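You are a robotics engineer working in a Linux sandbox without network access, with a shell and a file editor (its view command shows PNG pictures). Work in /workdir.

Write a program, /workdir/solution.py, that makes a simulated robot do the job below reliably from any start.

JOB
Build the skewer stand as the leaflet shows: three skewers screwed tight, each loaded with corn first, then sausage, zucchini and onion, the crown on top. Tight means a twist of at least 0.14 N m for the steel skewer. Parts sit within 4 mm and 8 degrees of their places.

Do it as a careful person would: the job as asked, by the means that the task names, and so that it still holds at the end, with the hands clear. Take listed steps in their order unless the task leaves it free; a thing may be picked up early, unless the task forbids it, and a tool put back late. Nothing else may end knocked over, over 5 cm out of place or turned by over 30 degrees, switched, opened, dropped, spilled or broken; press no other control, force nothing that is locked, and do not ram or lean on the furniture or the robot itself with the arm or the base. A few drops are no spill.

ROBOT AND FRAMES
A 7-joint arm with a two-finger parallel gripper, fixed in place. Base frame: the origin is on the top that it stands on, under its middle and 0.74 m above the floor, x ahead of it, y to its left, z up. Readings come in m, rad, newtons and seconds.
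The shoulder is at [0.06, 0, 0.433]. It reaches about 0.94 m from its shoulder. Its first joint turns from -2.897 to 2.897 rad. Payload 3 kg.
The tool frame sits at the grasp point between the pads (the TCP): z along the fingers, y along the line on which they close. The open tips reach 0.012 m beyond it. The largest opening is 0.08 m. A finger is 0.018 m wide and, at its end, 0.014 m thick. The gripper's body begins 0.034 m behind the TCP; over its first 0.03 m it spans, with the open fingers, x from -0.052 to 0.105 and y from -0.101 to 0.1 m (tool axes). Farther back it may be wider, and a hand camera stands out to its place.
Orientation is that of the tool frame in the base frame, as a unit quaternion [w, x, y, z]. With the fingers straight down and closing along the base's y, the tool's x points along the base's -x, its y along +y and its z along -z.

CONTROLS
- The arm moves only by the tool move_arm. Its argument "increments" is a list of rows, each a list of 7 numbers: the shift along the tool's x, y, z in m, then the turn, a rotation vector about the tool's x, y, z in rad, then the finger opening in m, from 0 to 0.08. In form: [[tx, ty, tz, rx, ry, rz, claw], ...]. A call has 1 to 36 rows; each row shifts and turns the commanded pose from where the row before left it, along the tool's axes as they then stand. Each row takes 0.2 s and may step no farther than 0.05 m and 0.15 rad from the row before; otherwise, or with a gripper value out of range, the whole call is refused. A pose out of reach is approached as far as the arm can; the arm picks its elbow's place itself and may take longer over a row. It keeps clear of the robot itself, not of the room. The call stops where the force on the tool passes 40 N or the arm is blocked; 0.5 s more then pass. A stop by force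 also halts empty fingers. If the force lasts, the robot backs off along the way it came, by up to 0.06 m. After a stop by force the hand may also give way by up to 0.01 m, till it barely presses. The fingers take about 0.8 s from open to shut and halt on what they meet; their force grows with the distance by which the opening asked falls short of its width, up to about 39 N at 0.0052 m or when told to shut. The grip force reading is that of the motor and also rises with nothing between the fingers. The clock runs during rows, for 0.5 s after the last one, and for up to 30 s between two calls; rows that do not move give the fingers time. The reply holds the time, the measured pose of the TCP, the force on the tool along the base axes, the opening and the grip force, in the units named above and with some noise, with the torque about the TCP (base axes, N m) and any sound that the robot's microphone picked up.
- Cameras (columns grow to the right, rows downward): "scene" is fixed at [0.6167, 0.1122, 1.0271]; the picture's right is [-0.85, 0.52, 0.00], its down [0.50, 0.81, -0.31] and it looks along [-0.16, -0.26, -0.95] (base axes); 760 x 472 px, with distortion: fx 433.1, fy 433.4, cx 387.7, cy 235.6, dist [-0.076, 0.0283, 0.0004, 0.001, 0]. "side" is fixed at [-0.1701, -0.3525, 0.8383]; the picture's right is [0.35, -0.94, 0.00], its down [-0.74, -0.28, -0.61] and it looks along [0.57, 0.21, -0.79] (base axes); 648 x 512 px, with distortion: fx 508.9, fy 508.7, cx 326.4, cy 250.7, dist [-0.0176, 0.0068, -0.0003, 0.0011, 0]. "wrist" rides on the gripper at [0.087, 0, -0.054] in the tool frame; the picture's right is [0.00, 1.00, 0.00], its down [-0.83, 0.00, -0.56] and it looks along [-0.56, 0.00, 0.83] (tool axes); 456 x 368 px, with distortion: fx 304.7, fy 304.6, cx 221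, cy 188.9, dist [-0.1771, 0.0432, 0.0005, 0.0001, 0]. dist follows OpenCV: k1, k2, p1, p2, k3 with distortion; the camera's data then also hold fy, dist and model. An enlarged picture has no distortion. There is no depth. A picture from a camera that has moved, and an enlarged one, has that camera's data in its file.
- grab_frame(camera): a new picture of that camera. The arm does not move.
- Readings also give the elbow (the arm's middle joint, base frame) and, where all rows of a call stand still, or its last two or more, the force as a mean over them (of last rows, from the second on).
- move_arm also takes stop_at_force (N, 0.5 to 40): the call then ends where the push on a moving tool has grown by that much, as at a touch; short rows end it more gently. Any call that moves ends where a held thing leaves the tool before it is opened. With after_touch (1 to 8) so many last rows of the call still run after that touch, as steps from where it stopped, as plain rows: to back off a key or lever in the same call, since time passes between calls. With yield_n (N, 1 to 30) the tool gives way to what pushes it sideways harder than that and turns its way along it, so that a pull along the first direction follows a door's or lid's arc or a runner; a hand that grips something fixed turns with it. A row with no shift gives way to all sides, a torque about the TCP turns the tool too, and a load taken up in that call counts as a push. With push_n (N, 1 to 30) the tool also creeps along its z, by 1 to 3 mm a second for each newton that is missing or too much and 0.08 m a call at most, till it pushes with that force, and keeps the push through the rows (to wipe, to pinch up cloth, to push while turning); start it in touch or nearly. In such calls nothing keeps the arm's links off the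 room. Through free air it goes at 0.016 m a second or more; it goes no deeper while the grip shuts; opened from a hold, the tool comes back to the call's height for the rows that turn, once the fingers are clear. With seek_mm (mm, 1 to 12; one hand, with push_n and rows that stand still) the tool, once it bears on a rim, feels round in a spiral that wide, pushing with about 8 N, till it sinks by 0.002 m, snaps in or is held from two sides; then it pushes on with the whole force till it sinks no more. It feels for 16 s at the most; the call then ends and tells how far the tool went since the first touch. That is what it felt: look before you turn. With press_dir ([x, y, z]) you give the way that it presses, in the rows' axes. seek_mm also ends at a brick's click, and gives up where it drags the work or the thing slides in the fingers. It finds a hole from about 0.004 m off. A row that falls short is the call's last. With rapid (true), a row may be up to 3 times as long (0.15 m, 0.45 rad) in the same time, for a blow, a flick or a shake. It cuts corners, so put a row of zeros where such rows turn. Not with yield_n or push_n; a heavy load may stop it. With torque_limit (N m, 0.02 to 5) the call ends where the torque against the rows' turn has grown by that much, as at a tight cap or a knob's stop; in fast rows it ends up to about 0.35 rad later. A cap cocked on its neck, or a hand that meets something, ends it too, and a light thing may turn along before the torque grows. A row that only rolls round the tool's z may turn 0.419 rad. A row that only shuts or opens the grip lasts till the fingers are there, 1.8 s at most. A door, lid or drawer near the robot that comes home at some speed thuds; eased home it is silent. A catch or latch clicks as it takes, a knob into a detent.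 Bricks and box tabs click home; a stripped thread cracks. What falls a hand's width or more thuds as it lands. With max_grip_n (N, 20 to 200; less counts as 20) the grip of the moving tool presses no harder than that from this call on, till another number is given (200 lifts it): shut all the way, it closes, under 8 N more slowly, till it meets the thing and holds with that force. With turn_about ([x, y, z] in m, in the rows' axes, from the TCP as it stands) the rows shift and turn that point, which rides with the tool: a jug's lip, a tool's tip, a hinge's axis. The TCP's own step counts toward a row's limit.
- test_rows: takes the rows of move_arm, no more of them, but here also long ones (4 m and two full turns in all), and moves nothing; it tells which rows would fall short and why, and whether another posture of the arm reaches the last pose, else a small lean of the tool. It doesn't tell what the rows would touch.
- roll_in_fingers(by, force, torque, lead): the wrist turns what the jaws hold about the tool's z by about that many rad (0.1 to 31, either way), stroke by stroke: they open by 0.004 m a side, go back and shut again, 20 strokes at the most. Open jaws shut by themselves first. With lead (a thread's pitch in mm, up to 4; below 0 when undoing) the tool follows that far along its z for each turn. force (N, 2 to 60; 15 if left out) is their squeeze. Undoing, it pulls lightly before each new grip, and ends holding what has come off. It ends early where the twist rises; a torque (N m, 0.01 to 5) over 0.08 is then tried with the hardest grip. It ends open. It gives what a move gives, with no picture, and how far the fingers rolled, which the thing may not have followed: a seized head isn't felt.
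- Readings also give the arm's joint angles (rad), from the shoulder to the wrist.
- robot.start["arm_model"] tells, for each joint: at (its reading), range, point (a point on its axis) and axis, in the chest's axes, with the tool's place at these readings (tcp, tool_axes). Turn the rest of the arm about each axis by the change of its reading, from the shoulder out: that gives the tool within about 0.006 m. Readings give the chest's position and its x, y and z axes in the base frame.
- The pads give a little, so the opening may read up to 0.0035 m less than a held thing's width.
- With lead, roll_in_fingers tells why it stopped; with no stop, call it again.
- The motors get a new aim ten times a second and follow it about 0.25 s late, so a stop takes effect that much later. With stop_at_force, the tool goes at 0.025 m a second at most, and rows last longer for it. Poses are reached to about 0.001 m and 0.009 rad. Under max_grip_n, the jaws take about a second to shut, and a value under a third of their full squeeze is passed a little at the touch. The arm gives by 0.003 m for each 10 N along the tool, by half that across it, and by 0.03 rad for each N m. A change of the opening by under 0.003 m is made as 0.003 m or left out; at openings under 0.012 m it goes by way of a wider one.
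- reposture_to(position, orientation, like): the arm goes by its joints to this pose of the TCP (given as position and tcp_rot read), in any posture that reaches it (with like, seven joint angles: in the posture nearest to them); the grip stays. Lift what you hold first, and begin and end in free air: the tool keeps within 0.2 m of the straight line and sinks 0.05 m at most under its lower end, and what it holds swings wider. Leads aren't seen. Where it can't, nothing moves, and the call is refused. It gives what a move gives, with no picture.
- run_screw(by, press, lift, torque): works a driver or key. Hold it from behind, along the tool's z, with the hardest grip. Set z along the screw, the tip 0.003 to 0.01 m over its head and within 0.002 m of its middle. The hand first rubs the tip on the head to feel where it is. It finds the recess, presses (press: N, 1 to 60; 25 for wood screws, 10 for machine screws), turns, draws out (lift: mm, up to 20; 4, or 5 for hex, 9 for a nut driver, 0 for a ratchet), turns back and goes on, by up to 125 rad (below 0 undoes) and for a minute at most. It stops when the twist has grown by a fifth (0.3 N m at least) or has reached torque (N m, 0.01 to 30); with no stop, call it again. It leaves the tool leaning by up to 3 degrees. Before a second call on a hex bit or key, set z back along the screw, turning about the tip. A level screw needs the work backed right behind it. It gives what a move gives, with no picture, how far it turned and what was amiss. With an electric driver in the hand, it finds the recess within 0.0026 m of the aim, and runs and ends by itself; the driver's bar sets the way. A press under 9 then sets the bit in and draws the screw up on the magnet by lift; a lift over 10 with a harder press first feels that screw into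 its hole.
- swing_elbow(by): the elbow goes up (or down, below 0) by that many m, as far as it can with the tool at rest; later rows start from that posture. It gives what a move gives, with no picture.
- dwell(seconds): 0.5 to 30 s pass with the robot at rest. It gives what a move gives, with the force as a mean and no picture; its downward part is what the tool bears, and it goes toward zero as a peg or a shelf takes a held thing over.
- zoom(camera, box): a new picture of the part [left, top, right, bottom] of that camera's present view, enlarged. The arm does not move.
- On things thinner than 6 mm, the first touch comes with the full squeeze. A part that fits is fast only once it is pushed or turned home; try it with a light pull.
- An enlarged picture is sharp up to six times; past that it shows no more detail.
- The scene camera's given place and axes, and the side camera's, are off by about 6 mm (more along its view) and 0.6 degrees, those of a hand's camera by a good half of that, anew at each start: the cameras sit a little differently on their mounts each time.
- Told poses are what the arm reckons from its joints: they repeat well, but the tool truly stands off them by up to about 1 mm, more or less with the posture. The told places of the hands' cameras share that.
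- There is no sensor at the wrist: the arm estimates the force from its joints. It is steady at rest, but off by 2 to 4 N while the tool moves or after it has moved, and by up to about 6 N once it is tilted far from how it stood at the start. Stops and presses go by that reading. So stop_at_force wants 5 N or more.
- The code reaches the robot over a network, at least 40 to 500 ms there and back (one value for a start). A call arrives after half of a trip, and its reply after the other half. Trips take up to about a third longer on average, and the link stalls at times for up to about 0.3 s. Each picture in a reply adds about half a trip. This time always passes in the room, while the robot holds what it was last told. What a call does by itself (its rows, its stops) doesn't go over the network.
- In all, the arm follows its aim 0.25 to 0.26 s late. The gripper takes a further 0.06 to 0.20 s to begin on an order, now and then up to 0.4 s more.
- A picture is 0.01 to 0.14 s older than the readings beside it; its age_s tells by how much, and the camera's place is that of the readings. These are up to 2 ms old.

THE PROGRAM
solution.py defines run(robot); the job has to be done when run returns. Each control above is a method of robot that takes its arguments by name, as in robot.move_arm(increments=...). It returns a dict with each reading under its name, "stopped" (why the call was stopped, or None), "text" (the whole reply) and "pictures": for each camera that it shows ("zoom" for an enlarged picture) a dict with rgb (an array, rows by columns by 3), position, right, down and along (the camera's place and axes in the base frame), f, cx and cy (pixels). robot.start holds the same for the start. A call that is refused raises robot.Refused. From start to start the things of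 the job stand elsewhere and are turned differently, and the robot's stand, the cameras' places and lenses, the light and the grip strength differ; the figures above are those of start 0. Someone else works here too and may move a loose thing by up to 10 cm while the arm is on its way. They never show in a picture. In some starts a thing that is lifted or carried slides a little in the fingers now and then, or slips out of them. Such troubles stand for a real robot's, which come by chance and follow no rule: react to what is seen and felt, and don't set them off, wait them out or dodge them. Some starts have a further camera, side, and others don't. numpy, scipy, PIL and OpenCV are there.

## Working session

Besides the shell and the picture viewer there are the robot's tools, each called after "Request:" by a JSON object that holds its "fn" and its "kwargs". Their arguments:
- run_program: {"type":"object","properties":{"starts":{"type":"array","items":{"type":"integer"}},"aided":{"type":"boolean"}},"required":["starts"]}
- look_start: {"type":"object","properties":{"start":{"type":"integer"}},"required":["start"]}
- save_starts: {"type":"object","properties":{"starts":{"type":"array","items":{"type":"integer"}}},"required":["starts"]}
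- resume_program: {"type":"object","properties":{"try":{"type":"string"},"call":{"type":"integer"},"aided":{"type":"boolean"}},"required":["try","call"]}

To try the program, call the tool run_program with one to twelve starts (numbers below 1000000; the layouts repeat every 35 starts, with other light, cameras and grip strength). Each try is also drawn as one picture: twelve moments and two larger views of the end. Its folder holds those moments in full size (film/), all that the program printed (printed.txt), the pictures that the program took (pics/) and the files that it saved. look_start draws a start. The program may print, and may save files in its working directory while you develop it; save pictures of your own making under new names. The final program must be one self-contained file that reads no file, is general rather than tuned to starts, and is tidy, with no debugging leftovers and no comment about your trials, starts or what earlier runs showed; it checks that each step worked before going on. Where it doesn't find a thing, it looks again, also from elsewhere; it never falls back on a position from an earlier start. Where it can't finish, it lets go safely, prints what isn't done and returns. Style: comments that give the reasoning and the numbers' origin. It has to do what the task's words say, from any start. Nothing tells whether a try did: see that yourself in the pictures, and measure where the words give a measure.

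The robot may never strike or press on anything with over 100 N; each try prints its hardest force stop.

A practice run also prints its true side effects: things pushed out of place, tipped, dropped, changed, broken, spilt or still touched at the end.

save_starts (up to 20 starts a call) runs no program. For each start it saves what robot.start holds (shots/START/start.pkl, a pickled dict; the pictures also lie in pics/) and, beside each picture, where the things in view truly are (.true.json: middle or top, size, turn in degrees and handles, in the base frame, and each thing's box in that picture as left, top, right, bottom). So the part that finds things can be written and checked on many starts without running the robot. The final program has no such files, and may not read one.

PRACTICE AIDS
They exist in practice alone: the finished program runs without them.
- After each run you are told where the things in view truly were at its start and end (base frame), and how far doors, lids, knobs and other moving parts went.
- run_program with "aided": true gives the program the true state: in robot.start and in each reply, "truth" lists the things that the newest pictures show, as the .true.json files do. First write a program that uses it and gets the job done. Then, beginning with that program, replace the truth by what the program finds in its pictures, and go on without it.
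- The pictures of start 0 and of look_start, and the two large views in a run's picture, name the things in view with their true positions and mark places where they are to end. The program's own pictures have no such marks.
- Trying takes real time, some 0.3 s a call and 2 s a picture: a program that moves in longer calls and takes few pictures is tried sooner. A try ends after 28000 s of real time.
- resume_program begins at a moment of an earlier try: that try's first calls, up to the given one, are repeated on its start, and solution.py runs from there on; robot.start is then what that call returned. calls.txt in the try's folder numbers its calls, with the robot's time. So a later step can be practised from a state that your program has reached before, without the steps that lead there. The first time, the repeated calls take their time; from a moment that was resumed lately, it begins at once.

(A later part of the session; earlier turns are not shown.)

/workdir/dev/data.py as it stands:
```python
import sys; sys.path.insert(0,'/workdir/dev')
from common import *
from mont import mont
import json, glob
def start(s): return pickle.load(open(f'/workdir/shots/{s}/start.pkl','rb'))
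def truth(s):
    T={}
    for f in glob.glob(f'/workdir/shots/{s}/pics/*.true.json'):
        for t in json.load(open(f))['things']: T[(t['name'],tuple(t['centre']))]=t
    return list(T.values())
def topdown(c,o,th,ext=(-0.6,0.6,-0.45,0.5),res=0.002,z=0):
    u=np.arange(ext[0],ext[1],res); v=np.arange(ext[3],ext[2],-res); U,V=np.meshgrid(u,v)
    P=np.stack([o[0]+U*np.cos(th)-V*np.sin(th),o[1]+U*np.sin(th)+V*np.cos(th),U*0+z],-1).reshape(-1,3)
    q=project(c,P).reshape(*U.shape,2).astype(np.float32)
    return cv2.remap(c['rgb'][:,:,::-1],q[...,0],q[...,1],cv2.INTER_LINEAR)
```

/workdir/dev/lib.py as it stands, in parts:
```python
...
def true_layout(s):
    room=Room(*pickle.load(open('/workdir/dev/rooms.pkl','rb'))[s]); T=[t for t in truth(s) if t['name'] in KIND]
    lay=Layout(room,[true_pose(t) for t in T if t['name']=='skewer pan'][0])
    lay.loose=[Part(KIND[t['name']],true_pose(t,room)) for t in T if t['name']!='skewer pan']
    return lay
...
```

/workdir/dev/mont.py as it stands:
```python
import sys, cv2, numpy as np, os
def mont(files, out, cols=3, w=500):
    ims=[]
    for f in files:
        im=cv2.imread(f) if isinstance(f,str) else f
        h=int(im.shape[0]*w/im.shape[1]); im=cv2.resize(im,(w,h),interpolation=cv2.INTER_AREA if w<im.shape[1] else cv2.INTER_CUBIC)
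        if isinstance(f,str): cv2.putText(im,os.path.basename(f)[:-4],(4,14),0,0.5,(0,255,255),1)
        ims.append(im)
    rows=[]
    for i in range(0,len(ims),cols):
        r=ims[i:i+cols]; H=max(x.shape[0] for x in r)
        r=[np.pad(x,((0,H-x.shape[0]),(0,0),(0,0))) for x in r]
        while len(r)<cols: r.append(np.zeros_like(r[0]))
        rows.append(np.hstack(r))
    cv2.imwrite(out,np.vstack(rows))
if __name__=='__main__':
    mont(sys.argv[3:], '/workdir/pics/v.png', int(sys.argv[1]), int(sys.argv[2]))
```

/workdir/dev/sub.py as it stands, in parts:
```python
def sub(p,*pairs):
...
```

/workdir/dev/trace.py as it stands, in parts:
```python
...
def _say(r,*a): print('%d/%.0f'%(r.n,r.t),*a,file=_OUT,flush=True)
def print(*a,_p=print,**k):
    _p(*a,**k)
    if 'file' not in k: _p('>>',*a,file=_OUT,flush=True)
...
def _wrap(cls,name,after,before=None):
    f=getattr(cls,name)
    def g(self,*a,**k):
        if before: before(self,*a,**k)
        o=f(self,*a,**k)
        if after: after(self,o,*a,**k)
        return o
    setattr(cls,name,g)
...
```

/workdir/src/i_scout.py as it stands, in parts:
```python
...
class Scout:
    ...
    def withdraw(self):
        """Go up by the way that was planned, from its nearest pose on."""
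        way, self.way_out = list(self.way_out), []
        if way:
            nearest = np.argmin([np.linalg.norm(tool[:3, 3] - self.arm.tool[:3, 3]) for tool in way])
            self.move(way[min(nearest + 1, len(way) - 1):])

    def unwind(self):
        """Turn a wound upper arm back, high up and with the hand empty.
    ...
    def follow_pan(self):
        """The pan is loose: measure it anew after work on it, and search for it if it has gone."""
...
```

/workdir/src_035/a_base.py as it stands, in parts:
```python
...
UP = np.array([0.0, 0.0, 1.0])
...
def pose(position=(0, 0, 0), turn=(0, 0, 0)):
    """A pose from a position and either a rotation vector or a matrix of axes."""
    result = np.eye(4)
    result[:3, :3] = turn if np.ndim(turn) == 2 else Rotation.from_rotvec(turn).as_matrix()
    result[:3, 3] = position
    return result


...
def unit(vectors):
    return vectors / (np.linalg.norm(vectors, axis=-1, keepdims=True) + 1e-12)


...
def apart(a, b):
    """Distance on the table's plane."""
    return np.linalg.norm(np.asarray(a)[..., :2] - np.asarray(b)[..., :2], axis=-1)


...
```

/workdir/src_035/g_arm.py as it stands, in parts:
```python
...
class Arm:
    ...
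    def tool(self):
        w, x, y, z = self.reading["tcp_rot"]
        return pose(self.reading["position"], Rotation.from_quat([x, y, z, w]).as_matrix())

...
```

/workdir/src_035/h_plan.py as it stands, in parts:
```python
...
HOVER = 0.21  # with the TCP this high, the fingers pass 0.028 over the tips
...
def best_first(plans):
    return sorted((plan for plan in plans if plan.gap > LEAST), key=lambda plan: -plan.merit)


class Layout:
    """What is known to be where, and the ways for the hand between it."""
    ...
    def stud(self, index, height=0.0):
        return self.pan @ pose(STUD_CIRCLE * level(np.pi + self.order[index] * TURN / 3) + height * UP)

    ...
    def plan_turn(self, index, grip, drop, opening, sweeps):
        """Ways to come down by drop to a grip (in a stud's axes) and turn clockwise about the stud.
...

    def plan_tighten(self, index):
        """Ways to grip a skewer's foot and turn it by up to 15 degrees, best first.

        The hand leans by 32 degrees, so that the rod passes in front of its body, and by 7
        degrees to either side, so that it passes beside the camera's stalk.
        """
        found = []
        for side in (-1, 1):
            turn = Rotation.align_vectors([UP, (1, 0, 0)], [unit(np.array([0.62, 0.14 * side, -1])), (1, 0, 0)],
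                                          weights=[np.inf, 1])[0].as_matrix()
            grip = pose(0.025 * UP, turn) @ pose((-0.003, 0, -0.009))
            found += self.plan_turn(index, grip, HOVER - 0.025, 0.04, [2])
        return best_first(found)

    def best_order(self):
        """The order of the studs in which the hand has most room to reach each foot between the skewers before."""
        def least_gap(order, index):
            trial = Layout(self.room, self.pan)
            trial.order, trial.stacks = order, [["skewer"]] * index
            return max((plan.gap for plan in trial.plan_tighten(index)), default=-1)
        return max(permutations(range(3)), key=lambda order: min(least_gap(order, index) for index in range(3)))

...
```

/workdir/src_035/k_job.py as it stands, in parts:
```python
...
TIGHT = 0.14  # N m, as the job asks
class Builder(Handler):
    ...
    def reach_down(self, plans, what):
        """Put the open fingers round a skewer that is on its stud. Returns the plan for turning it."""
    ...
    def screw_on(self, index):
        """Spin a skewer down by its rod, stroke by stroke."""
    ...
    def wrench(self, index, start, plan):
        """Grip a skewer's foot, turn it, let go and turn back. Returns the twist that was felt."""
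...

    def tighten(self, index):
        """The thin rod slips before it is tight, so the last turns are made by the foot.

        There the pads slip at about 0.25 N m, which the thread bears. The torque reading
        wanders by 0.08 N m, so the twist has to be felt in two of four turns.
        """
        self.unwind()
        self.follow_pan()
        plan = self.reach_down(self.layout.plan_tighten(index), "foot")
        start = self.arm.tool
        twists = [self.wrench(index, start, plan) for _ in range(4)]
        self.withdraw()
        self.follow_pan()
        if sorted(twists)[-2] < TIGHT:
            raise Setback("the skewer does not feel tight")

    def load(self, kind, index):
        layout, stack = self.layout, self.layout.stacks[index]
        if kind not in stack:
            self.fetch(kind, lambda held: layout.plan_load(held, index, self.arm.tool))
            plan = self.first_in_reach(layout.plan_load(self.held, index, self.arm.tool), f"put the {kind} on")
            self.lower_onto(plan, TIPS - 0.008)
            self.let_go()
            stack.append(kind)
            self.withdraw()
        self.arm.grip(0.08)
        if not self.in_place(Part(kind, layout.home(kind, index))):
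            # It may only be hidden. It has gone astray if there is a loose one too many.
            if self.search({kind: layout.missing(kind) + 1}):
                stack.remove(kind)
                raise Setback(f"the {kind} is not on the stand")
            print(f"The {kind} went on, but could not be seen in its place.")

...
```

```bash
cd /workdir/dev; cat > t67.py <<'EOF'
from lib import *
import sys
def gripat(side,roll,lean,h,x,z):
    turn = Rotation.align_vectors([UP, (1, 0, 0)], [unit(np.array([lean, roll * side, -1])), (1, 0, 0)],weights=[np.inf, 1])[0].as_matrix()
    return pose(h * UP, turn) @ pose((-x, 0, -z))
V=[(1,0.14,0.62,0.025,0.003,0.009),(1,0.14,0.62,0.025,-0.003,0.009),(1,0.14,0.7,0.025,-0.002,0.009),(1,0.14,0.8,0.025,-0.002,0.009),(1,0.14,0.8,0.025,0.001,0.009),(-1,0.14,0.62,0.025,0.003,0.009)]
for s in range(int(sys.argv[1]),35,2):
    L=true_layout(s); out=[]
    for v in V:
        G={}
        for order in permutations(range(3)):
            g=[]
            for i in range(3):
                key=(order[i],frozenset(order[:i]))
                if key not in G:
                    t=Layout(L.room,L.pan); t.loose=[p for p in L.loose if p.kind!='skewer']; t.order,t.stacks=order,[['skewer']]*i
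                    G[key]=t.plan_turn(i,gripat(*v),HOVER-0.025,0.04,[2])[0].gap
                g.append(G[key])
            G[order]=g
        best=max((G[o] for o in permutations(range(3))),key=min)
        out.append(' '.join('%3.0f'%(x*1e3) for x in best))
    print('%2d'%s,' | '.join(out),flush=True)
EOF
export OMP_NUM_THREADS=1; (python3 t67.py 0 > /tmp/a0 & python3 t67.py 1 > /tmp/a1; wait); sort -n /tmp/a0 /tmp/a1
```

```text
 0  17  13  14 |  17  17  16 |  17  16  16 |  16  16  16 |  16  14  14 |  17  14  11
 1  17  14  14 |  17  17  16 |  17  16  16 |  16  15  16 |  16  13  14 |  17  14  11
 2  17  13  14 |  17  17  16 |  17  16  16 |  16  13  16 |  16  10  14 |  17  14  13
 3  17  14  14 |  17  17  16 |  17  16  16 |  16  13  16 |  16  10  14 |  17  14  11
 4  17  13  14 |  17  13  16 |  17  16  16 |  16  16  16 |  16  14  14 |  17  14  13
 5  16  11  14 |  16  13  16 |  16  13  16 |  16  14  16 |  16  11  14 |  17  14  13
 6  17  14  14 |  17  16  16 |  17  16  16 |  16  16  16 |  16  14  14 |  17  14  11
 7  17  14  14 |  17  17  16 |  17  16  16 |  16  13  16 |  16  12  14 |  17  14  11
 8  17  13  14 |  17  17  16 |  17  16  16 |  16  14  16 |  16  12  14 |  17  14  13
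 9  17  14  14 |  17  17  16 |  17  16  16 |  16  16  16 |  16  14  14 |  17  14  11
10  17  14  14 |  17  17  16 |  17  16  16 |  16  16  16 |  16  14  14 |  17  14  11
11  17  14  14 |  17  17  16 |  17  16  16 |  16  16  13 |  16  14  10 |  17  14  13
12  17  14  14 |  17  17  16 |  17  16  16 |  16  13  16 |  16  12  13 |  17  14  11
13  17  14  14 |  17  16  16 |  17  16  16 |  16  12  16 |  16  10  14 |  17  13  11
14  17  14  14 |  17  17  16 |  17  16  16 |  16  16  16 |  16  14  13 |  17  14  13
15  16  14  14 |  16  16  16 |  16  16  16 |  16  16  16 |  16  14  14 |  16  14  11
16  17  14  14 |  17  17  16 |  17  16  16 |  16  16  16 |  16  14  14 |  17  14  11
17  17  14  14 |  17  17  16 |  17  16  16 |  16  16  16 |  16  14  14 |  17  14  11
18  17   9  14 |  17  11  16 |  17   9  16 |  16  10  13 |  16   9  12 |  17  14  10
19  17  14  11 |  17  16  14 |  17  16  13 |  16  15  13 |  16  13  12 |  17  11  13
20  17  14  14 |  17  17  16 |  17  16  16 |  16  16  16 |  16  14  14 |  17  14  11
21  17  14  14 |  17  17  16 |  17  16  16 |  16  16  16 |  16  14  14 |  17  14  11
22  17  14  14 |  17  17  16 |  17  16  16 |  16  16  16 |  16  14  14 |  17  14  11
23  17  14  14 |  17  17  16 |  17  16  16 |  11  10  16 |  11   9  14 |  17  14  11
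24  17  13  14 |  17  16  16 |  17  16  16 |  16  12  16 |  16  10  14 |  17  14  11
25  17  13  14 |  17  17  16 |  17  16  16 |  16  16  16 |  16  14  14 |  17  14  13
26  17  14  14 |  17  17  16 |  17  16  16 |  16  16  16 |  16  14  14 |  17  14  13
27  17  14  14 |  17  17  16 |  17  16  16 |  16  13  13 |  16  12  11 |  17  14  11
28  17  14  14 |  17  16  16 |  17  16  16 |  16  16  16 |  16  14  14 |  17  14  11
29  17  14  14 |  17  17  16 |  17  16  16 |  16  16  16 |  16  14  14 |  17  14  11
30  17  14  14 |  17  17  16 |  17  16  16 |  16  16  16 |  16  14  14 |  17  14  11
31  17  14  14 |  17  17  16 |  17  16  16 |  16  15  16 |  16  14  14 |  17  14  11
32  17  14  14 |  17  17  16 |  17  16  16 |  16  16  16 |  16  14  14 |  17  14  11
33  17  13  14 |  17  16  16 |  17  15  16 |  16  12  16 |  16  10  14 |  17  14  13
34  17  14  13 |  17  17  16 |  17  16  17 |  17  16  17 |  16  14  14 |  16  14   9
```

```bash
cd /workdir/dev; export OMP_NUM_THREADS=1; python3 t66.py 2>&1 | cut -c1-150; grep -h "twist -\?0\.\|TIGHTEN" ../runs/036_start22/trace.txt | head -60 | awk '{printf "%s ", ($2=="twist")?$3:"\n"$2$3}'; grep -h "hardest\|grip_force" ../runs/036_start*/calls.txt | head -3
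```

```text
029_start1 0 rod  -18 foot    0 last    0 felt 0.17 side -1 twist 37 in pan -9 F [5.0, 7.0, 13.0, 10.0] o [0.0278, 0.028, 0.0286, 0.0288]
029_start1 1 rod  -18 foot    0 last    1 felt 0.40 side -1 twist 7 in pan -159 F [5.0, 11.0, 15.0, 16.0] o [0.0278, 0.0278, 0.0278, 0.0283]
029_start12 0 rod  -22 foot    0 last   -1 felt 0.27 side -1 twist 17 in pan -7 F [4.0, 2.0, 6.0, 8.0] o [0.0282, 0.0278, 0.0278, 0.0278]
029_start12 1 rod  -23 foot   -6 last   -7 felt 0.27 side +1 twist -46 in pan 172 F [0.0, 2.0, 3.0, 5.0] o [0.0278, 0.0278, 0.0278, 0.0278]
029_start13 0 rod  -20 foot   -2 last   -2 felt 0.15 side -1 twist 23 in pan -8 F [5.0, 10.0, 14.0, 11.0] o [0.0279, 0.0276, 0.0279, 0.0285]
029_start13 1 rod  -22 foot   -6 last   -1 felt 0.11 side -1 twist -4 in pan -159 F [4.0, 7.0, 7.0, 8.0] o [0.0279, 0.0279, 0.0279, 0.0285]
029_start14 1 rod  -18 foot   -3 last   -2 felt 0.27 side -1 twist -32 in pan -158 F [5.0, 10.0, 14.0, 17.0] o [0.0276, 0.0276, 0.0276, 0.028]
029_start14 2 rod  -18 foot    1 last    1 felt 0.27 side +1 twist 46 in pan 173 F [0.0, 3.0, 5.0, 7.0] o [0.0276, 0.0276, 0.0273, 0.0276]
029_start15 0 rod   -1 foot   16 last   16 felt 0.36 side -1 twist 17 in pan -24 F [6.0, 11.0, 11.0, 9.0] o [0.028, 0.028, 0.028, 0.028]
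029_start5 1 rod  -20 foot    1 last    0 felt 0.24 side +1 twist 53 in pan -60 F [6.0, 9.0, 18.0, 16.0] o [0.028, 0.028, 0.0283, 0.0291]
029_start5 2 rod  -22 foot    0 last    0 felt 0.30 side +1 twist 35 in pan 173 F [4.0, 9.0, 9.0, 9.0] o [0.028, 0.028, 0.028, 0.0286]
029_start6 0 rod  -17 foot    0 last   -1 felt 0.38 side -1 twist 37 in pan -10 F [2.0, 6.0, 5.0, 7.0] o [0.0279, 0.0279, 0.0281, 0.0284]
029_start6 1 rod  -17 foot    0 last   -1 felt 0.15 side +1 twist -29 in pan 172 F [4.0, 3.0, 5.0, 8.0] o [0.0275, 0.0277, 0.0277, 0.0279]
029_start9 0 rod   -6 foot    7 last    7 felt 0.18 side -1 twist 27 in pan -9 F [6.0, 10.0, 9.0, 12.0] o [0.0277, 0.0277, 0.0281, 0.0281]
029_start9 2 rod  -21 foot    0 last    0 felt 0.18 side +1 twist 69 in pan 172 F [3.0, 3.0, 4.0, 4.0] o [0.0281, 0.0277, 0.0277, 0.0277]
036_start16 0 rod  -20 foot  -10 last  -10 felt 0.26 side -1 twist 23 in pan -9 F [6.0, 6.0, 7.0, 4.0] o [0.0277, 0.0277, 0.0279, 0.0279]
036_start16 2 rod  -21 foot    0 last    0 felt 0.32 side +1 twist 70 in pan 172 F [0.0, 3.0, 4.0, 5.0] o [0.0281, 0.0277, 0.0277, 0.0279]
036_start17 1 rod  -23 foot    0 last    1 felt 0.29 side -1 twist -9 in pan -157 F [1.0, 5.0, 5.0, 5.0] o [0.0282, 0.0278, 0.0278, 0.0278]
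036_start17 2 rod  -22 foot    0 last    0 felt 0.18 side +1 twist 67 in pan 173 F [2.0, 1.0, 4.0, 4.0] o [0.0278, 0.0278, 0.0278, 0.0277]
036_start18 1 rod  -22 foot   -2 last   -2 felt 0.22 side -1 twist -12 in pan -159 F [5.0, 6.0, 6.0, 4.0] o [0.0281, 0.0279, 0.0279, 0.0279]
036_start18 2 rod  -22 foot   -9 last  -10 felt 0.22 side -1 twist 82 in pan -172 F [5.0, 6.0, 5.0, 5.0] o [0.0281, 0.0281, 0.0281, 0.0281]
036_start20 1 rod   -2 foot   17 last   17 felt 0.42 side -1 twist -8 in pan -158 F [3.0, 2.0, 2.0, 6.0] o [0.0279, 0.0277, 0.0279, 0.0277]
036_start20 2 rod  -18 foot    0 last    0 felt 0.19 side +1 twist 66 in pan 172 F [9.0, 12.0, 14.0, 8.0] o [0.0277, 0.0277, 0.0279, 0.0277]
036_start21 0 rod  -22 foot    0 last    0 felt 0.30 side -1 twist 24 in pan -7 F [2.0, 6.0, 9.0, 8.0] o [0.028, 0.0278, 0.0276, 0.0278]
036_start21 2 rod   -7 foot   15 last   15 felt 0.15 side +1 twist 71 in pan 174 F [1.0, 2.0, 0.0, 0.0] o [0.028, 0.028, 0.028, 0.028]
036_start22 1 rod  -22 foot  -12 last  -10 felt 0.12 side -1 twist -13 in pan -159 F [4.0, 4.0, 5.0, 6.0] o [0.0276, 0.0276, 0.028, 0.0276]
036_start23 1 rod  -20 foot    0 last    0 felt 0.40 side +1 twist -43 in pan 173 F [5.0, 11.0, 9.0, 9.0] o [0.0281, 0.0275, 0.0278, 0.0278]
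036_start23 2 rod  -18 foot    0 last    0 felt 0.17 side +1 twist 66 in pan 172 F [6.0, 16.0, 12.0, 12.0] o [0.0278, 0.0278, 0.0278, 0.0278]
036_start25 1 rod  -16 foot    1 last    1 felt 0.34 side +1 twist -70 in pan 165 F [3.0, 3.0, 3.0, 3.0] o [0.0279, 0.0279, 0.0279, 0.0279]
036_start25 2 rod  -15 foot    1 last    1 felt 0.31 side +1 twist 45 in pan 172 F [9.0, 13.0, 8.0, 7.0] o [0.0279, 0.0276, 0.0276, 0.0276]

TIGHTEN0 0.09 0.08 0.15 0.20 
TIGHTEN1 0.12 0.07 0.18 0.13 
TIGHTEN1 0.01 0.11 0.02 0.03 
TIGHTEN1 0.03 0.03 0.07 0.12 
TIGHTEN1 0.05 0.12 0.10 0.07 
TIGHTEN1 0.04 0.05 0.04 0.08 
TIGHTEN1 0.11 0.10 -0.01 0.07 
TIGHTEN1 -0.11 -0.05 0.07 0.11 
TIGHTEN1 0.08 -0.03 0.05 0.09 
```

```bash
cd /workdir; cat src/e_spot.py src/e_tshapes.py src/d_fit.py src/c_room.py
```

```text
# ---------------------------------------------------------------------------- the parts

# Every part's own axes start at the middle of its underside, with z up.
PAN_RADIUS, PAN_HEIGHT = 0.0848, 0.0193
HANDLE_END, HANDLE_SIDE = 0.1074, 0.022
HANDLE_UNDERSIDE, HANDLE_TOP = 0.015, 0.018
STUD_CIRCLE, STUD_TOP = 0.042, 0.025
FOOT_RADIUS, FOOT_HEIGHT = 0.0135, 0.018
ROD_RADIUS, SKEWER_LENGTH = 0.003, 0.156
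HOLE_RADIUS = 0.004
RING_RADIUS, RING_HEIGHT = 0.0105, 0.004  # the crown's three rings
KNOB_RADIUS, KNOB_TOP = 0.011, 0.034

# face: radius of the cut face; warm and pink: the range of that face's colour, from near and far.
Food = namedtuple("Food", "radius height face warm pink")
FOODS = {  # in the leaflet's order
    "corn": Food(0.023, 0.028, 0.0212, (0.45, 1.5), (-1.5, -0.55)),
    "sausage": Food(0.016, 0.026, 0.016, (-0.1, 0.1), (0.3, 0.4)),
    "zucchini": Food(0.0215, 0.022, 0.0211, (-0.38, -0.25), (-0.19, -0.11)),
    "onion": Food(0.023, 0.024, 0.0217, (-0.6, -0.45), (0.22, 0.3)),
}
Sighting = namedtuple("Sighting", "score pose")
CELL = 0.0015


def ring_mean(layer, inner, outer, cell=CELL):
    """For each cell of a plan, the layer's mean over a ring round it."""
    distance = apart(plan_grid((0, 0), np.ceil(outer / cell) * cell, cell, 0), (0, 0))
    kernel = ramp(distance, outer + cell / 2, outer - cell / 2)
    kernel *= ramp(distance, inner - cell / 2, inner + cell / 2) if inner else 1
    return cv2.filter2D(layer.astype(np.float32), -1, kernel / kernel.sum(), borderType=cv2.BORDER_CONSTANT)


def summits(score, points, least, spacing, cell=CELL):
    """The places where a score peaks above least, best first."""
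    size = 2 * int(spacing / cell) + 1
    score = score.astype(np.float32)
    tops = (score >= cv2.dilate(score, np.ones((size, size)))) & (score > least)
    return sorted(zip(score[tops], points[tops]), key=lambda top: -top[0])


def likeness(tones, food):
    """How well tones fit a food's cut face: 1 within its range, and falling off outside."""
    warm, pink = tones.warm - tones.warm.clip(*food.warm), tones.pink - tones.pink.clip(*food.pink)
    return tones.seen * np.exp(-0.5 * ((warm / 0.19) ** 2 + (pink / 0.115) ** 2))


def steel(tones):
    """Bare steel mirrors the ceiling: it is far cooler than wood, and not dark."""
    return tones.seen * ramp(tones.warm, -0.25, -0.45)


def spot_food(view, kind, centre, half):
    """Slices lying flat: a disc of the cut face's colour with a dark hole, which lids lack."""
    food = FOODS[kind]
    inner = 0.014 if kind == "corn" else 0.006  # corn has a pale core
    points = plan_grid(centre, half, CELL, food.height + BOARD_HEIGHT / 2)
    tones = view.tones(points)
    hole = ring_mean(tones.bright, 0.006, 0.009) - ring_mean(tones.bright, 0, 0.003)
    score = ring_mean(likeness(tones, food), inner, food.radius - 0.004) * hole.clip(0, 1)
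    found = []
    for _, point in summits(score, points, 0.08, 0.012):
        # Edges and print pass that test on average; a slice passes it on all eight sides.
        rim = view.tones(circle(0.0075, 0, 32, point))
        ring = view.tones(circle((inner + food.radius - 0.004) / 2, 0, 32, point))
        depth = rim.bright.reshape(8, -1).mean(1).min() - view.tones(circle(0.002, 0, 8, point)).bright.mean()
        sides = np.sort(likeness(ring, food).reshape(8, -1).mean(1))
        value = rim.seen.all() * ramp(depth, 0.03, 0.25) * (sides.mean() + sides[1]) / 2
        found.append(Sighting(value, pose(point - (food.height + BOARD_HEIGHT / 2) * UP)))
    return found


def spot_skewers(view, centre, half):
    """Standing skewers: the foot's top is a small cool disc with warmer things all round."""
    points = plan_grid(centre, half, CELL, FOOT_HEIGHT)
    tones = view.tones(points)
    step = ring_mean(tones.warm, 0.016, 0.021) - ring_mean(tones.warm, 0.005, 0.012)
    score = ring_mean(steel(tones), 0.005, 0.012) * ramp(step, 0.1, 0.7)
    score *= ramp(ring_mean(steel(tones), 0.017, 0.022), 0.5, 0.15)
    score *= ramp(ring_mean(tones.pink, 0.005, 0.012), 0.4, 0.25) * (ring_mean(tones.seen, 0, 0.018) > 0.9)
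    return [Sighting(value, pose(point - FOOT_HEIGHT * UP))
            for value, point in summits(score, points, 0.2, 0.015)]


def spot_crown(view, centre, half):
    """A red knob with three steel arms round it."""
    points = plan_grid(centre, half, CELL, 0.03)
    tones = view.tones(points)
    red = tones.seen * ramp(tones.pink, 0.25, 0.6)
    found = []
    for _, point in summits(ring_mean(red, 0, 0.007) - ring_mean(red, 0.016, 0.022), points, 0.3, 0.015):
        angles = np.radians(np.arange(0, 360, 3))
        spokes = level(angles)[:, None] * np.linspace(0.018, 0.036, 8)[:, None] + [*point[:2], 0.004]
        around = view.tones(spokes)
        arms = (steel(around) + 0.4 * ~around.seen).mean(1).reshape(3, -1).mean(0)
        contrast = arms - np.roll(arms, len(arms) // 2)
        contrast = contrast + np.roll(contrast, 1) + np.roll(contrast, -1)
        if contrast.max() / 3 > 0.2:
            found.append(Sighting(contrast.max() / 3, pose([*point[:2], 0], angles[contrast.argmax()] * UP)))
    return found


def spot_pan(view, centre, half):
    """A large dark, colourless disc; x points along its handle."""
    cell = 0.003
    points = plan_grid(centre, half, cell, PAN_HEIGHT)
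    tones = view.tones(points)
    if not tones.seen.any():
        return []
    usual = np.percentile(tones.bright[tones.seen], 75)

    def iron(tones):
        return steel(tones) * ramp(tones.bright, usual - 0.3, usual - 0.6)

    score = ring_mean(iron(tones), 0.068, 0.082, cell) - ring_mean(iron(tones), 0.089, 0.103, cell)
    found = []
    for value, point in summits(score, points, 0.45, 0.05, cell):
        angles = np.radians(np.arange(0, 360, 2))
        tab = np.array(list(product(np.linspace(0.09, 0.104, 4), np.linspace(-0.018, 0.018, 9), [-0.003])))
        handle = iron(view.tones(np.array([place(pose(point, a * UP), tab) for a in angles]))).mean(1)
        found.append(Sighting(value * handle.max(), pose(point - PAN_HEIGHT * UP, angles[handle.argmax()] * UP)))
    return found


def spot(view, kind, centre, half, least=0.3):
    """Parts of a kind that the view shows in a square round a place, best first."""
    special = {"pan": spot_pan, "skewer": spot_skewers, "crown": spot_crown}
    found = special[kind](view, centre, half) if kind in special else spot_food(view, kind, centre, half)
    return sorted((one for one in found if one.score >= least), key=lambda one: -one.score)


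def pan_shape(eye):
    """The dark pan's outline against the table: its rim and the handle that is flush with it."""
    contrast = np.add(BRIGHTER, 0.5 * np.array(WARMER))

    def beside_handle(low, high):
        return lambda outward, points: facing(eye, low, high)(outward, points) & (outward[:, 0] < 0.95)

    edges = [round_edge(PAN_RADIUS, PAN_HEIGHT, contrast, count=120, keep=beside_handle(-1, 0)),
             round_edge(PAN_RADIUS, 0.0, contrast, count=120, keep=beside_handle(0.1, 1))]
    for start, end in (((0.087, -HANDLE_SIDE), (HANDLE_END - 0.003, -HANDLE_SIDE)),
                       ((HANDLE_END - 0.003, HANDLE_SIDE), (0.087, HANDLE_SIDE)),
                       ((HANDLE_END, -0.016), (HANDLE_END, 0.016))):
        along = np.subtract(end, start)
        side_in_sight = (eye[:2] - start) @ [along[1], -along[0]] > 0
        height = HANDLE_UNDERSIDE if side_in_sight else HANDLE_TOP
        edges.append(straight_edge((*start, height), (*end, height), contrast, 0.001 if along[0] else 0.004))
    return np.vstack(edges)


def drum(eye, radius, low, high, contrast, waist=None):
    """The outline of an upright cylinder, which may bulge to a waist, and the rim of its top."""
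    waist = waist or radius
    spread = np.arccos(min(waist / np.linalg.norm(eye[:2]), 1))
    right, left = (waist * level(heading(eye) + side * spread) for side in (1, -1))
    a, b = (low + share * (high - low) for share in (0.25, 0.75))
    return np.vstack([round_edge(radius, high, contrast, count=36, keep=facing(eye, -1, 0)),
                      round_edge(radius, high, ANY, count=36, keep=facing(eye, 0, 1)),
                      round_edge(radius, low, contrast, count=36, keep=facing(eye, 0.15, 1)),
                      straight_edge(right + a * UP, right + b * UP, contrast, 0.004),
                      straight_edge(left + b * UP, left + a * UP, contrast, 0.004)])


def slice_shape(food):
    def shape(eye):
        return np.vstack([round_edge(HOLE_RADIUS, food.height, BRIGHTER, count=30),
                          drum(eye, food.face, 0.0, food.height, ANY, food.radius)])
    return shape


def skewer_shape(eye):
    """Only the top of the foot shows well: its side and the rod mirror the table."""
    return round_edge(FOOT_RADIUS, FOOT_HEIGHT, ANY)


def crown_shape(eye):
    edges = [drum(eye, KNOB_RADIUS, 0.012, KNOB_TOP, ANY)]
    for ring in circle(STUD_CIRCLE, 0, 3):
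        edges += [round_edge(HOLE_RADIUS, RING_HEIGHT, ANY, ring, 16),
                  round_edge(RING_RADIUS, RING_HEIGHT, ANY, ring, 24, lambda outward, _: outward @ unit(ring) > -0.8)]
    return np.vstack(edges)


SHAPES = {"skewer": skewer_shape, "crown": crown_shape, **{kind: slice_shape(food) for kind, food in FOODS.items()}}


# ---------------------------------------------------------------------------- fitting outlines

# A shape is a function of the eye's place (in the shape's axes) that lists the edges in sight.
# Walking along an edge, its inside is on the left. The contrast says how brightness, warmth
# and pinkness change from the inside out; ANY takes whatever change there is.
ANY, BRIGHTER, DARKER, WARMER, COOLER = (0, 0, 0), (1, 0, 0), (-1, 0, 0), (0, 1, 0), (0, -1, 0)
TONE_AXES = np.array([[1 / 3, 1 / 3, 1 / 3], [1, 0, -1], [1, -2, 1]])
CLEAR_EDGE = 0.12  # change over two pixels; grain alone stays under half of it
Fit = namedtuple("Fit", "pose support count")


def edge(points, along, contrast):
    return np.hstack([points, np.broadcast_to(along, np.shape(points)),
                      np.broadcast_to(contrast, np.shape(points))])


def straight_edge(start, end, contrast, step=0.002):
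    return edge(line(start, end, step), np.subtract(end, start), contrast)


def round_edge(radius, height, contrast, centre=(0, 0, 0), count=48, keep=None):
    """A level circle; keep picks its points by their outward directions and places."""
    outward, points = circle(1, 0, count), circle(radius, height, count, centre)
    edges = edge(points, np.cross(UP, outward), contrast)
    return edges if keep is None else edges[keep(outward, points)]


def facing(eye, low, high):
    """Picks the points of a circle by the cosine between their outward direction and the eye."""
    def keep(outward, points):
        sight = (eye - points) / np.linalg.norm(eye - points, axis=1, keepdims=True)
        cosine = (outward * sight).sum(1)
        return (cosine >= low) & (cosine <= high)
    return keep


class Probe:
    """Strength of the picture's edges across each point of a shape, as a view shows it."""

    def __init__(self, view, shape, frame, reach):
        edges = shape(place(inverse(frame), view.eye))
        body, along, contrast = edges[:, :3], edges[:, 3:6], edges[:, 6:]
        pixels = view.pixels(place(frame, body))
        tangent = view.pixels(place(frame, body + 1e-4 * along)) - pixels
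        tangent /= np.linalg.norm(tangent, axis=1, keepdims=True) + 1e-12
        normal = tangent[:, ::-1] * [-1, 1]
        depth = np.linalg.norm(place(frame, body) - view.eye, axis=1)
        self.scale = np.median(depth) / view.focal[0]  # m for each pixel
        self.half = int(np.clip(reach / self.scale, 3, 45))
        across = np.arange(-self.half - 1, self.half + 2)[None, :, None] * normal[:, None]
        strips = [view.read(pixels[:, None] + across + side * tangent[:, None]) for side in (-1.5, 0, 1.5)]
        rgb, seen = np.mean([strip[0] for strip in strips], 0), strips[1][1]
        slope = (rgb[:, 2:] - rgb[:, :-2]) / (rgb.mean(1, keepdims=True) + 8) @ TONE_AXES.T
        strength = np.where(contrast.any(1)[:, None], (slope * contrast[:, None]).sum(2),
                            np.linalg.norm(slope * [1, 0.7, 0.5], axis=2))
        strength *= seen[:, 2:] & seen[:, :-2]
        use = seen[:, self.half - 1:self.half + 4].all(1)
        self.strength, self.use = strength[use], use
        # How far each point moves across its edge, in pixels, as the shape's pose (six
        # numbers) and the camera's seat (six more) change.
        nudges = [pose(step[:3], step[3:]) for step in np.eye(6) * 1e-5]
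        moved = [view.pixels(place(frame @ nudge, body)) for nudge in nudges]
        moved += [view.pixels(place(frame, body), view.camera.error @ nudge) for nudge in nudges]
        self.gain = ((np.array(moved) - pixels) * normal).sum(2).T[use] / 1e-5

    def score(self, changes, blur):
        """For each trial change, how much edge there is within blur (m) of the moved points."""
        width = max(blur / self.scale, 0.5)
        near = cv2.dilate(self.strength.clip(0, 2.5 * CLEAR_EDGE), np.ones((1, 1 + 2 * int(width / 2))))
        near = cv2.GaussianBlur(near, (2 * int(width) + 3, 1), width / 2 + 0.3)
        near[:, [0, -1]] = 0
        index = np.round(changes @ self.gain.T).astype(int).clip(-self.half, self.half) + self.half
        return near[np.arange(len(near)), index].sum(1)

    def peaks(self):
        """Where the best edge lies for each point (m, outward), and whether it is a clear one."""
        strength, rows = self.strength, np.arange(len(self.strength))
        offset = np.arange(-self.half, self.half + 1)
        index = (strength * np.exp(-0.5 * (offset / self.half) ** 2))[:, 1:-1].argmax(1) + 1
        before, peak, after = (strength[rows, index + k] for k in (-1, 0, 1))
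        fine = 0.5 * (after - before) / np.maximum(2 * peak - before - after, 1e-6)
        clear = (peak > CLEAR_EDGE / 2) & (peak >= before) & (peak >= after)
        return (offset[index] + fine.clip(-0.5, 0.5)) * self.scale, clear * ramp(peak, 0, CLEAR_EDGE)


def fit(shape, guess, views, doubt, reach, seat_doubt=np.zeros(6), slack=0.0004):
    """Move a shape from its guessed pose till its edges lie on those in the views.

    doubt holds the spreads of the guess (shifts, then turns, in the shape's axes; 0 holds
    one fast) and reach how far its edges may be off. With seat_doubt the camera's seat is
    corrected too. slack is how far a real edge may lie from the ideal one.
    """
    camera, seat = views[0].camera, views[0].camera.error
    spread, change = np.r_[doubt, seat_doubt], np.zeros(12)

    def probes(within):
        camera.error = seat @ pose(change[6:9], change[9:])
        frame = guess @ pose(change[:3], change[3:6])
        found = (Probe(view, shape, frame, within) for view in views)
        return frame, [probe for probe in found if len(probe.gain) >= 8]

    # Textures hold many false edges, so random trials of the whole outline come first,
    # ever closer round the best so far.
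    random = np.random.default_rng(0)
    for share in (1, 0.5, 0.25):
        seen = probes(reach * share)[1]
        trials = random.normal(size=(1500, 12)) * spread * share
        trials[0] = 0
        score = sum((probe.score(trials, reach * share / 5) for probe in seen), np.zeros(len(trials)))
        change += trials[score.argmax()]
    # Then least squares. Errors along an outline are not independent: a view counts as a
    # dozen points, however many were read.
    for share in (4, 3, 2, 1.5, 1, 1):
        normal, right = np.eye(12), -change / np.maximum(spread, 1e-12)
        for probe in probes(max(2 * slack * share, 0.0))[1]:
            offset, clear = probe.peaks()
            limit = max(slack, probe.scale / 2)
            weight = clear / (1 + (offset / (limit * share)) ** 2) ** 2 * 12 / len(offset) / limit ** 2
            gain = probe.gain * probe.scale * spread
            normal, right = normal + gain.T * weight @ gain, right + gain.T * weight @ offset
        change += np.linalg.solve(normal, right) * spread
    frame, seen = probes(2 * slack)
    hits = [(clear > 0.5) & (abs(offset) < max(2 * slack, 1.2 * probe.scale))
            for probe in seen for offset, clear in [probe.peaks()]]
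    hits = np.concatenate(hits + [np.zeros(0)])
    return Fit(frame, hits.mean() if len(hits) else 0.0, len(hits))


def likelier(near, wide):
    """A wide search always finds a few more edges in the background, so it has to win clearly."""
    return wide if wide.support > near.support + 0.2 else near


# ---------------------------------------------------------------------------- the room

def plan_of(views, cell):
    """A plan of the table's plane: each cell has the tones of the view most nearly above."""
    points = plan_grid((0.3, 0.0), 0.95, cell, 0.0)
    nearest = np.full(points.shape[:2], np.inf)
    layers = np.zeros((3, *nearest.shape), np.float32)
    for view in views:
        tones = view.tones(points)
        distance = np.where(tones.seen, apart(points, view.eye), np.inf)
        layers = np.where(distance < nearest, tones[:3], layers)
        nearest = np.minimum(nearest, distance)
    return points, Tones(*layers, np.isfinite(nearest))


def wood_colour(views):
    """Warmth and pinkness of the table: of all bright colours near the robot, the commonest."""
    points, plan = plan_of(views, 0.01)
    near = plan.seen & (apart(points, (0, 0)) < 0.6)
    near &= plan.bright > np.percentile(plan.bright[near], 80) - 0.7
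    near &= plan.warm > np.percentile(plan.warm[near], 35)
    return views[0].camera.wood + [np.median(plan.warm[near]), np.median(plan.pink[near])]


# The table stands in a corner. Its own axes start there: x along the side wall, y along the
# back wall. The leaflet, an A3 card, leans towards the back wall on a narrower prop.
TABLE_DEPTH = 0.795
LEAFLET_FROM, LEAFLET_TO, LEAFLET_FOOT = 0.238, 0.661, 0.19
LEAFLET_LEAN, LEAFLET_TOP, OVERHANG = np.radians(30), 0.264, 0.06
LEAFLET = np.array([(LEAFLET_FOOT - height * np.tan(LEAFLET_LEAN), side, height) for side, height in (
    (LEAFLET_FROM, 0), (LEAFLET_TO, 0), (LEAFLET_TO, LEAFLET_TOP), (LEAFLET_FROM, LEAFLET_TOP))])
BOARD_HEIGHT = 0.009
BOARD = np.array([[0.207, 0.112, -0.01], [0.498, 0.33, BOARD_HEIGHT]])  # the cutting board
WORK_WIDTH = 0.92  # beyond it stand the jars and the leaflet of another job
BORDERS = [  # where the wood ends at something pale, with the wood on the left
    ((0.05, 0, 0), (TABLE_DEPTH - 0.02, 0, 0)),
    ((LEAFLET_FOOT, LEAFLET_TO, 0), (LEAFLET_FOOT, LEAFLET_FROM, 0)),
    ((-0.005, 0.95, 0), (-0.005, 0.02, 0)),
]


def find_corner(views):
    """The pose of the table's corner, from a search of all places and headings."""
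    cell = 0.01
    points, plan = plan_of(views, cell)
    wood = np.where(plan.seen, ramp(plan.warm, -0.4, -0.15) - 0.5, 0).astype(np.float32)
    wood[plan.warm > 0.55] = 0  # floor and cupboards are browner still and tell nothing
    best_score, best = -np.inf, None
    for angle in np.radians(np.arange(0, 360, 2)):
        pattern = np.zeros((201, 201), np.float32)
        for (start, end), step in product(BORDERS, (-4, -3, -2, -1, 1, 2, 3, 4)):
            inward = level(heading(np.subtract(end, start)) + TURN / 4)
            strip = place(pose(turn=angle * UP), line(start, end, cell) + step * cell * inward)
            column, row, _ = np.round(strip / cell).astype(int).T + 100
            pattern[row, column] = np.sign(step)
        score = cv2.filter2D(wood, -1, pattern, borderType=cv2.BORDER_CONSTANT)
        if score.max() > best_score:
            best_score, best = score.max(), pose(points.reshape(-1, 3)[score.argmax()], angle * UP)
    return best


def corner_shape(eye):
    """The foot of the side wall and of the leaflet: the two that the hand comes close to."""
    return np.vstack([straight_edge(start, end, COOLER, 0.006) for start, end in BORDERS[:2]])


def leaflet_shape(eye):
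    a, b, c, d = LEAFLET
    return np.vstack([straight_edge(a, b, WARMER, 0.008), straight_edge(b, c, DARKER, 0.004),
                      straight_edge(c, d, ANY, 0.008), straight_edge(d, a, DARKER, 0.004)])


def board_shape(eye):
    corners = Box(*BOARD).corners[[1, 5, 7, 3, 1]]
    return np.vstack([straight_edge(start, end, WARMER, 0.006) for start, end in zip(corners, corners[1:])])


def find_room(views):
    """Leaflet and board stand square to the walls, but not always in the same place."""
    corner = fit(corner_shape, find_corner(views), views, (0.01, 0.01, 0, 0, 0, 0.025), 0.03, slack=0.002).pose
    leaflet = fit(leaflet_shape, corner, views, (0.005, 0.025, 0, 0, 0, 0.005), 0.06, slack=0.002).pose
    board = fit(board_shape, corner, views, (0.012, 0.012, 0, 0, 0, 0.005), 0.03, slack=0.002).pose
    return Room(corner, leaflet, board)
```

```bash
cd /workdir/dev; cat sub.py; cat > /tmp/ed.py <<'EOF'
import sys; sys.path.insert(0,'/workdir/dev')
from sub import sub
sub('src/h_plan.py',
('    def plan_tighten(self, index):','    def best_order(self):'),
'''    def plan_tighten(self, index):
        """Ways to grip a skewer's foot and turn it by up to 15 degrees, best first.

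        The hand leans by 37 degrees, so that the rod passes 0.004 in front of its body, and
        rolls by 7 degrees, so that it passes as far beside the camera's stalk. Rolled to the
        one side, the pads wedge themselves on as they turn clockwise; to the other they ease
        off, so that side serves only where there is no room for the first.
        """
        for side in (1, -1):
            turn = Rotation.align_vectors([UP, (1, 0, 0)], [unit(np.array([0.75, 0.14 * side, -1])), (1, 0, 0)],
                                          weights=[np.inf, 1])[0].as_matrix()
            grip = pose(0.025 * UP, turn) @ pose((0.002, 0, -0.009))
            plans = best_first(self.plan_turn(index, grip, HOVER - 0.025, 0.04, [2]))
            if plans:
                return [plan._replace(merit=plan.merit + side) for plan in plans]
        return []

''',
'max((plan.gap for plan in trial.plan_tighten(index)), default=-1)','max((plan.merit for plan in trial.plan_tighten(index)), default=-9)',
'def least_gap(order, index):','def merit(order, index):',
'min(least_gap(order, index) for index in range(3))','min(merit(order, index) for index in range(3))')
sub('src/k_job.py',
('    def tighten(self, index):','    def load(self, kind, index):'),
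'''    def tighten(self, index):
        """The thin rod slips before it is tight, so the last 25 degrees are turned by the foot.

        There the pads slip at 0.2 to 0.3 N m, which the thread bears. Two strokes take up
        the turn and three more feel the twist. That reading wanders by 0.1 N m, so a low one
        is a reason to screw and tighten again, but not to leave the stand unfinished.
        """
        for again in range(3):
            if again:
                self.screw_on(index)
            self.unwind()
            self.follow_pan()
            plan = self.reach_down(self.layout.plan_tighten(index), "foot")
            start = self.arm.tool
            twist = np.mean([self.wrench(index, start, plan) for _ in range(5)][2:])
            self.withdraw()
            self.follow_pan()
            if twist >= TIGHT:
                return
        print(f"Skewer {index + 1} was turned till the pads slipped, but felt like {twist:.2f} N m only.")

''')
EOF
python3 /tmp/ed.py; cat > yawlog.py <<'EOF'
# dev: the true thread angle after each stroke (aided)
def _yaw(b,i):
    T=b.robot.grab_frame(camera='scene').get('truth')
    if not T: return None
    f=lambda T:[t for t in T if t['name']=='steel skewer' and apart(t['centre'],b.layout.stud(i)[:3,3])<0.02]
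    if not f(T) and 'side' in b.robot.start['pictures']: T=T+b.robot.grab_frame(camera='side')['truth']
    s=f(T); p=[t for t in T if t['name']=='skewer pan']
    return (s[0]['yaw']-p[0]['yaw'] if s and p else None),(p[0]['centre'][:2],p[0]['yaw']) if p else None
def _w(s,o,i,*a):
    c=[c for c in _CALLS[-4:]]; _say(s.robot,'    yaw',_yaw(s,i),'F',np.round(np.subtract(c[1][6],c[2][6]),0))
_wrap(Builder,'wrench',_w)
_wrap(Builder,'reach_down',lambda s,o,p,what:_say(s.robot,'  reach',what,'gap %.0f'%(o.gap*1e3),'side %+d'%np.sign(o.path[0][2,1]),[_yaw(s,i) for i in range(3) if apart(s.layout.stud(i)[:3,3],s.arm.tool[:3,3])<0.02]))
_wrap(Arm,'grip',lambda a,o,x,**k:k.get('max_grip_n')==200 and not hasattr(a,'_g') and (setattr(a,'_g',1),_say(a.robot,'GRIP',a.reading['grip_force'])))
EOF
cd ..; python3 dev/mk.py dev/trace.py dev/yawlog.py; python3 -c "import solution"
```

```text
def sub(p,*pairs):
    p='/workdir/'+p; s=open(p).read()
    for a,b in zip(pairs[::2],pairs[1::2]):
        if isinstance(a,tuple):
            i=s.index(a[0]); j=s.index(a[1],i) if a[1] else len(s); s=s[:i]+b+s[j:]
        else:
            assert a in s,(p,a); s=s.replace(a,b)
    open(p,'w').write(s)
```

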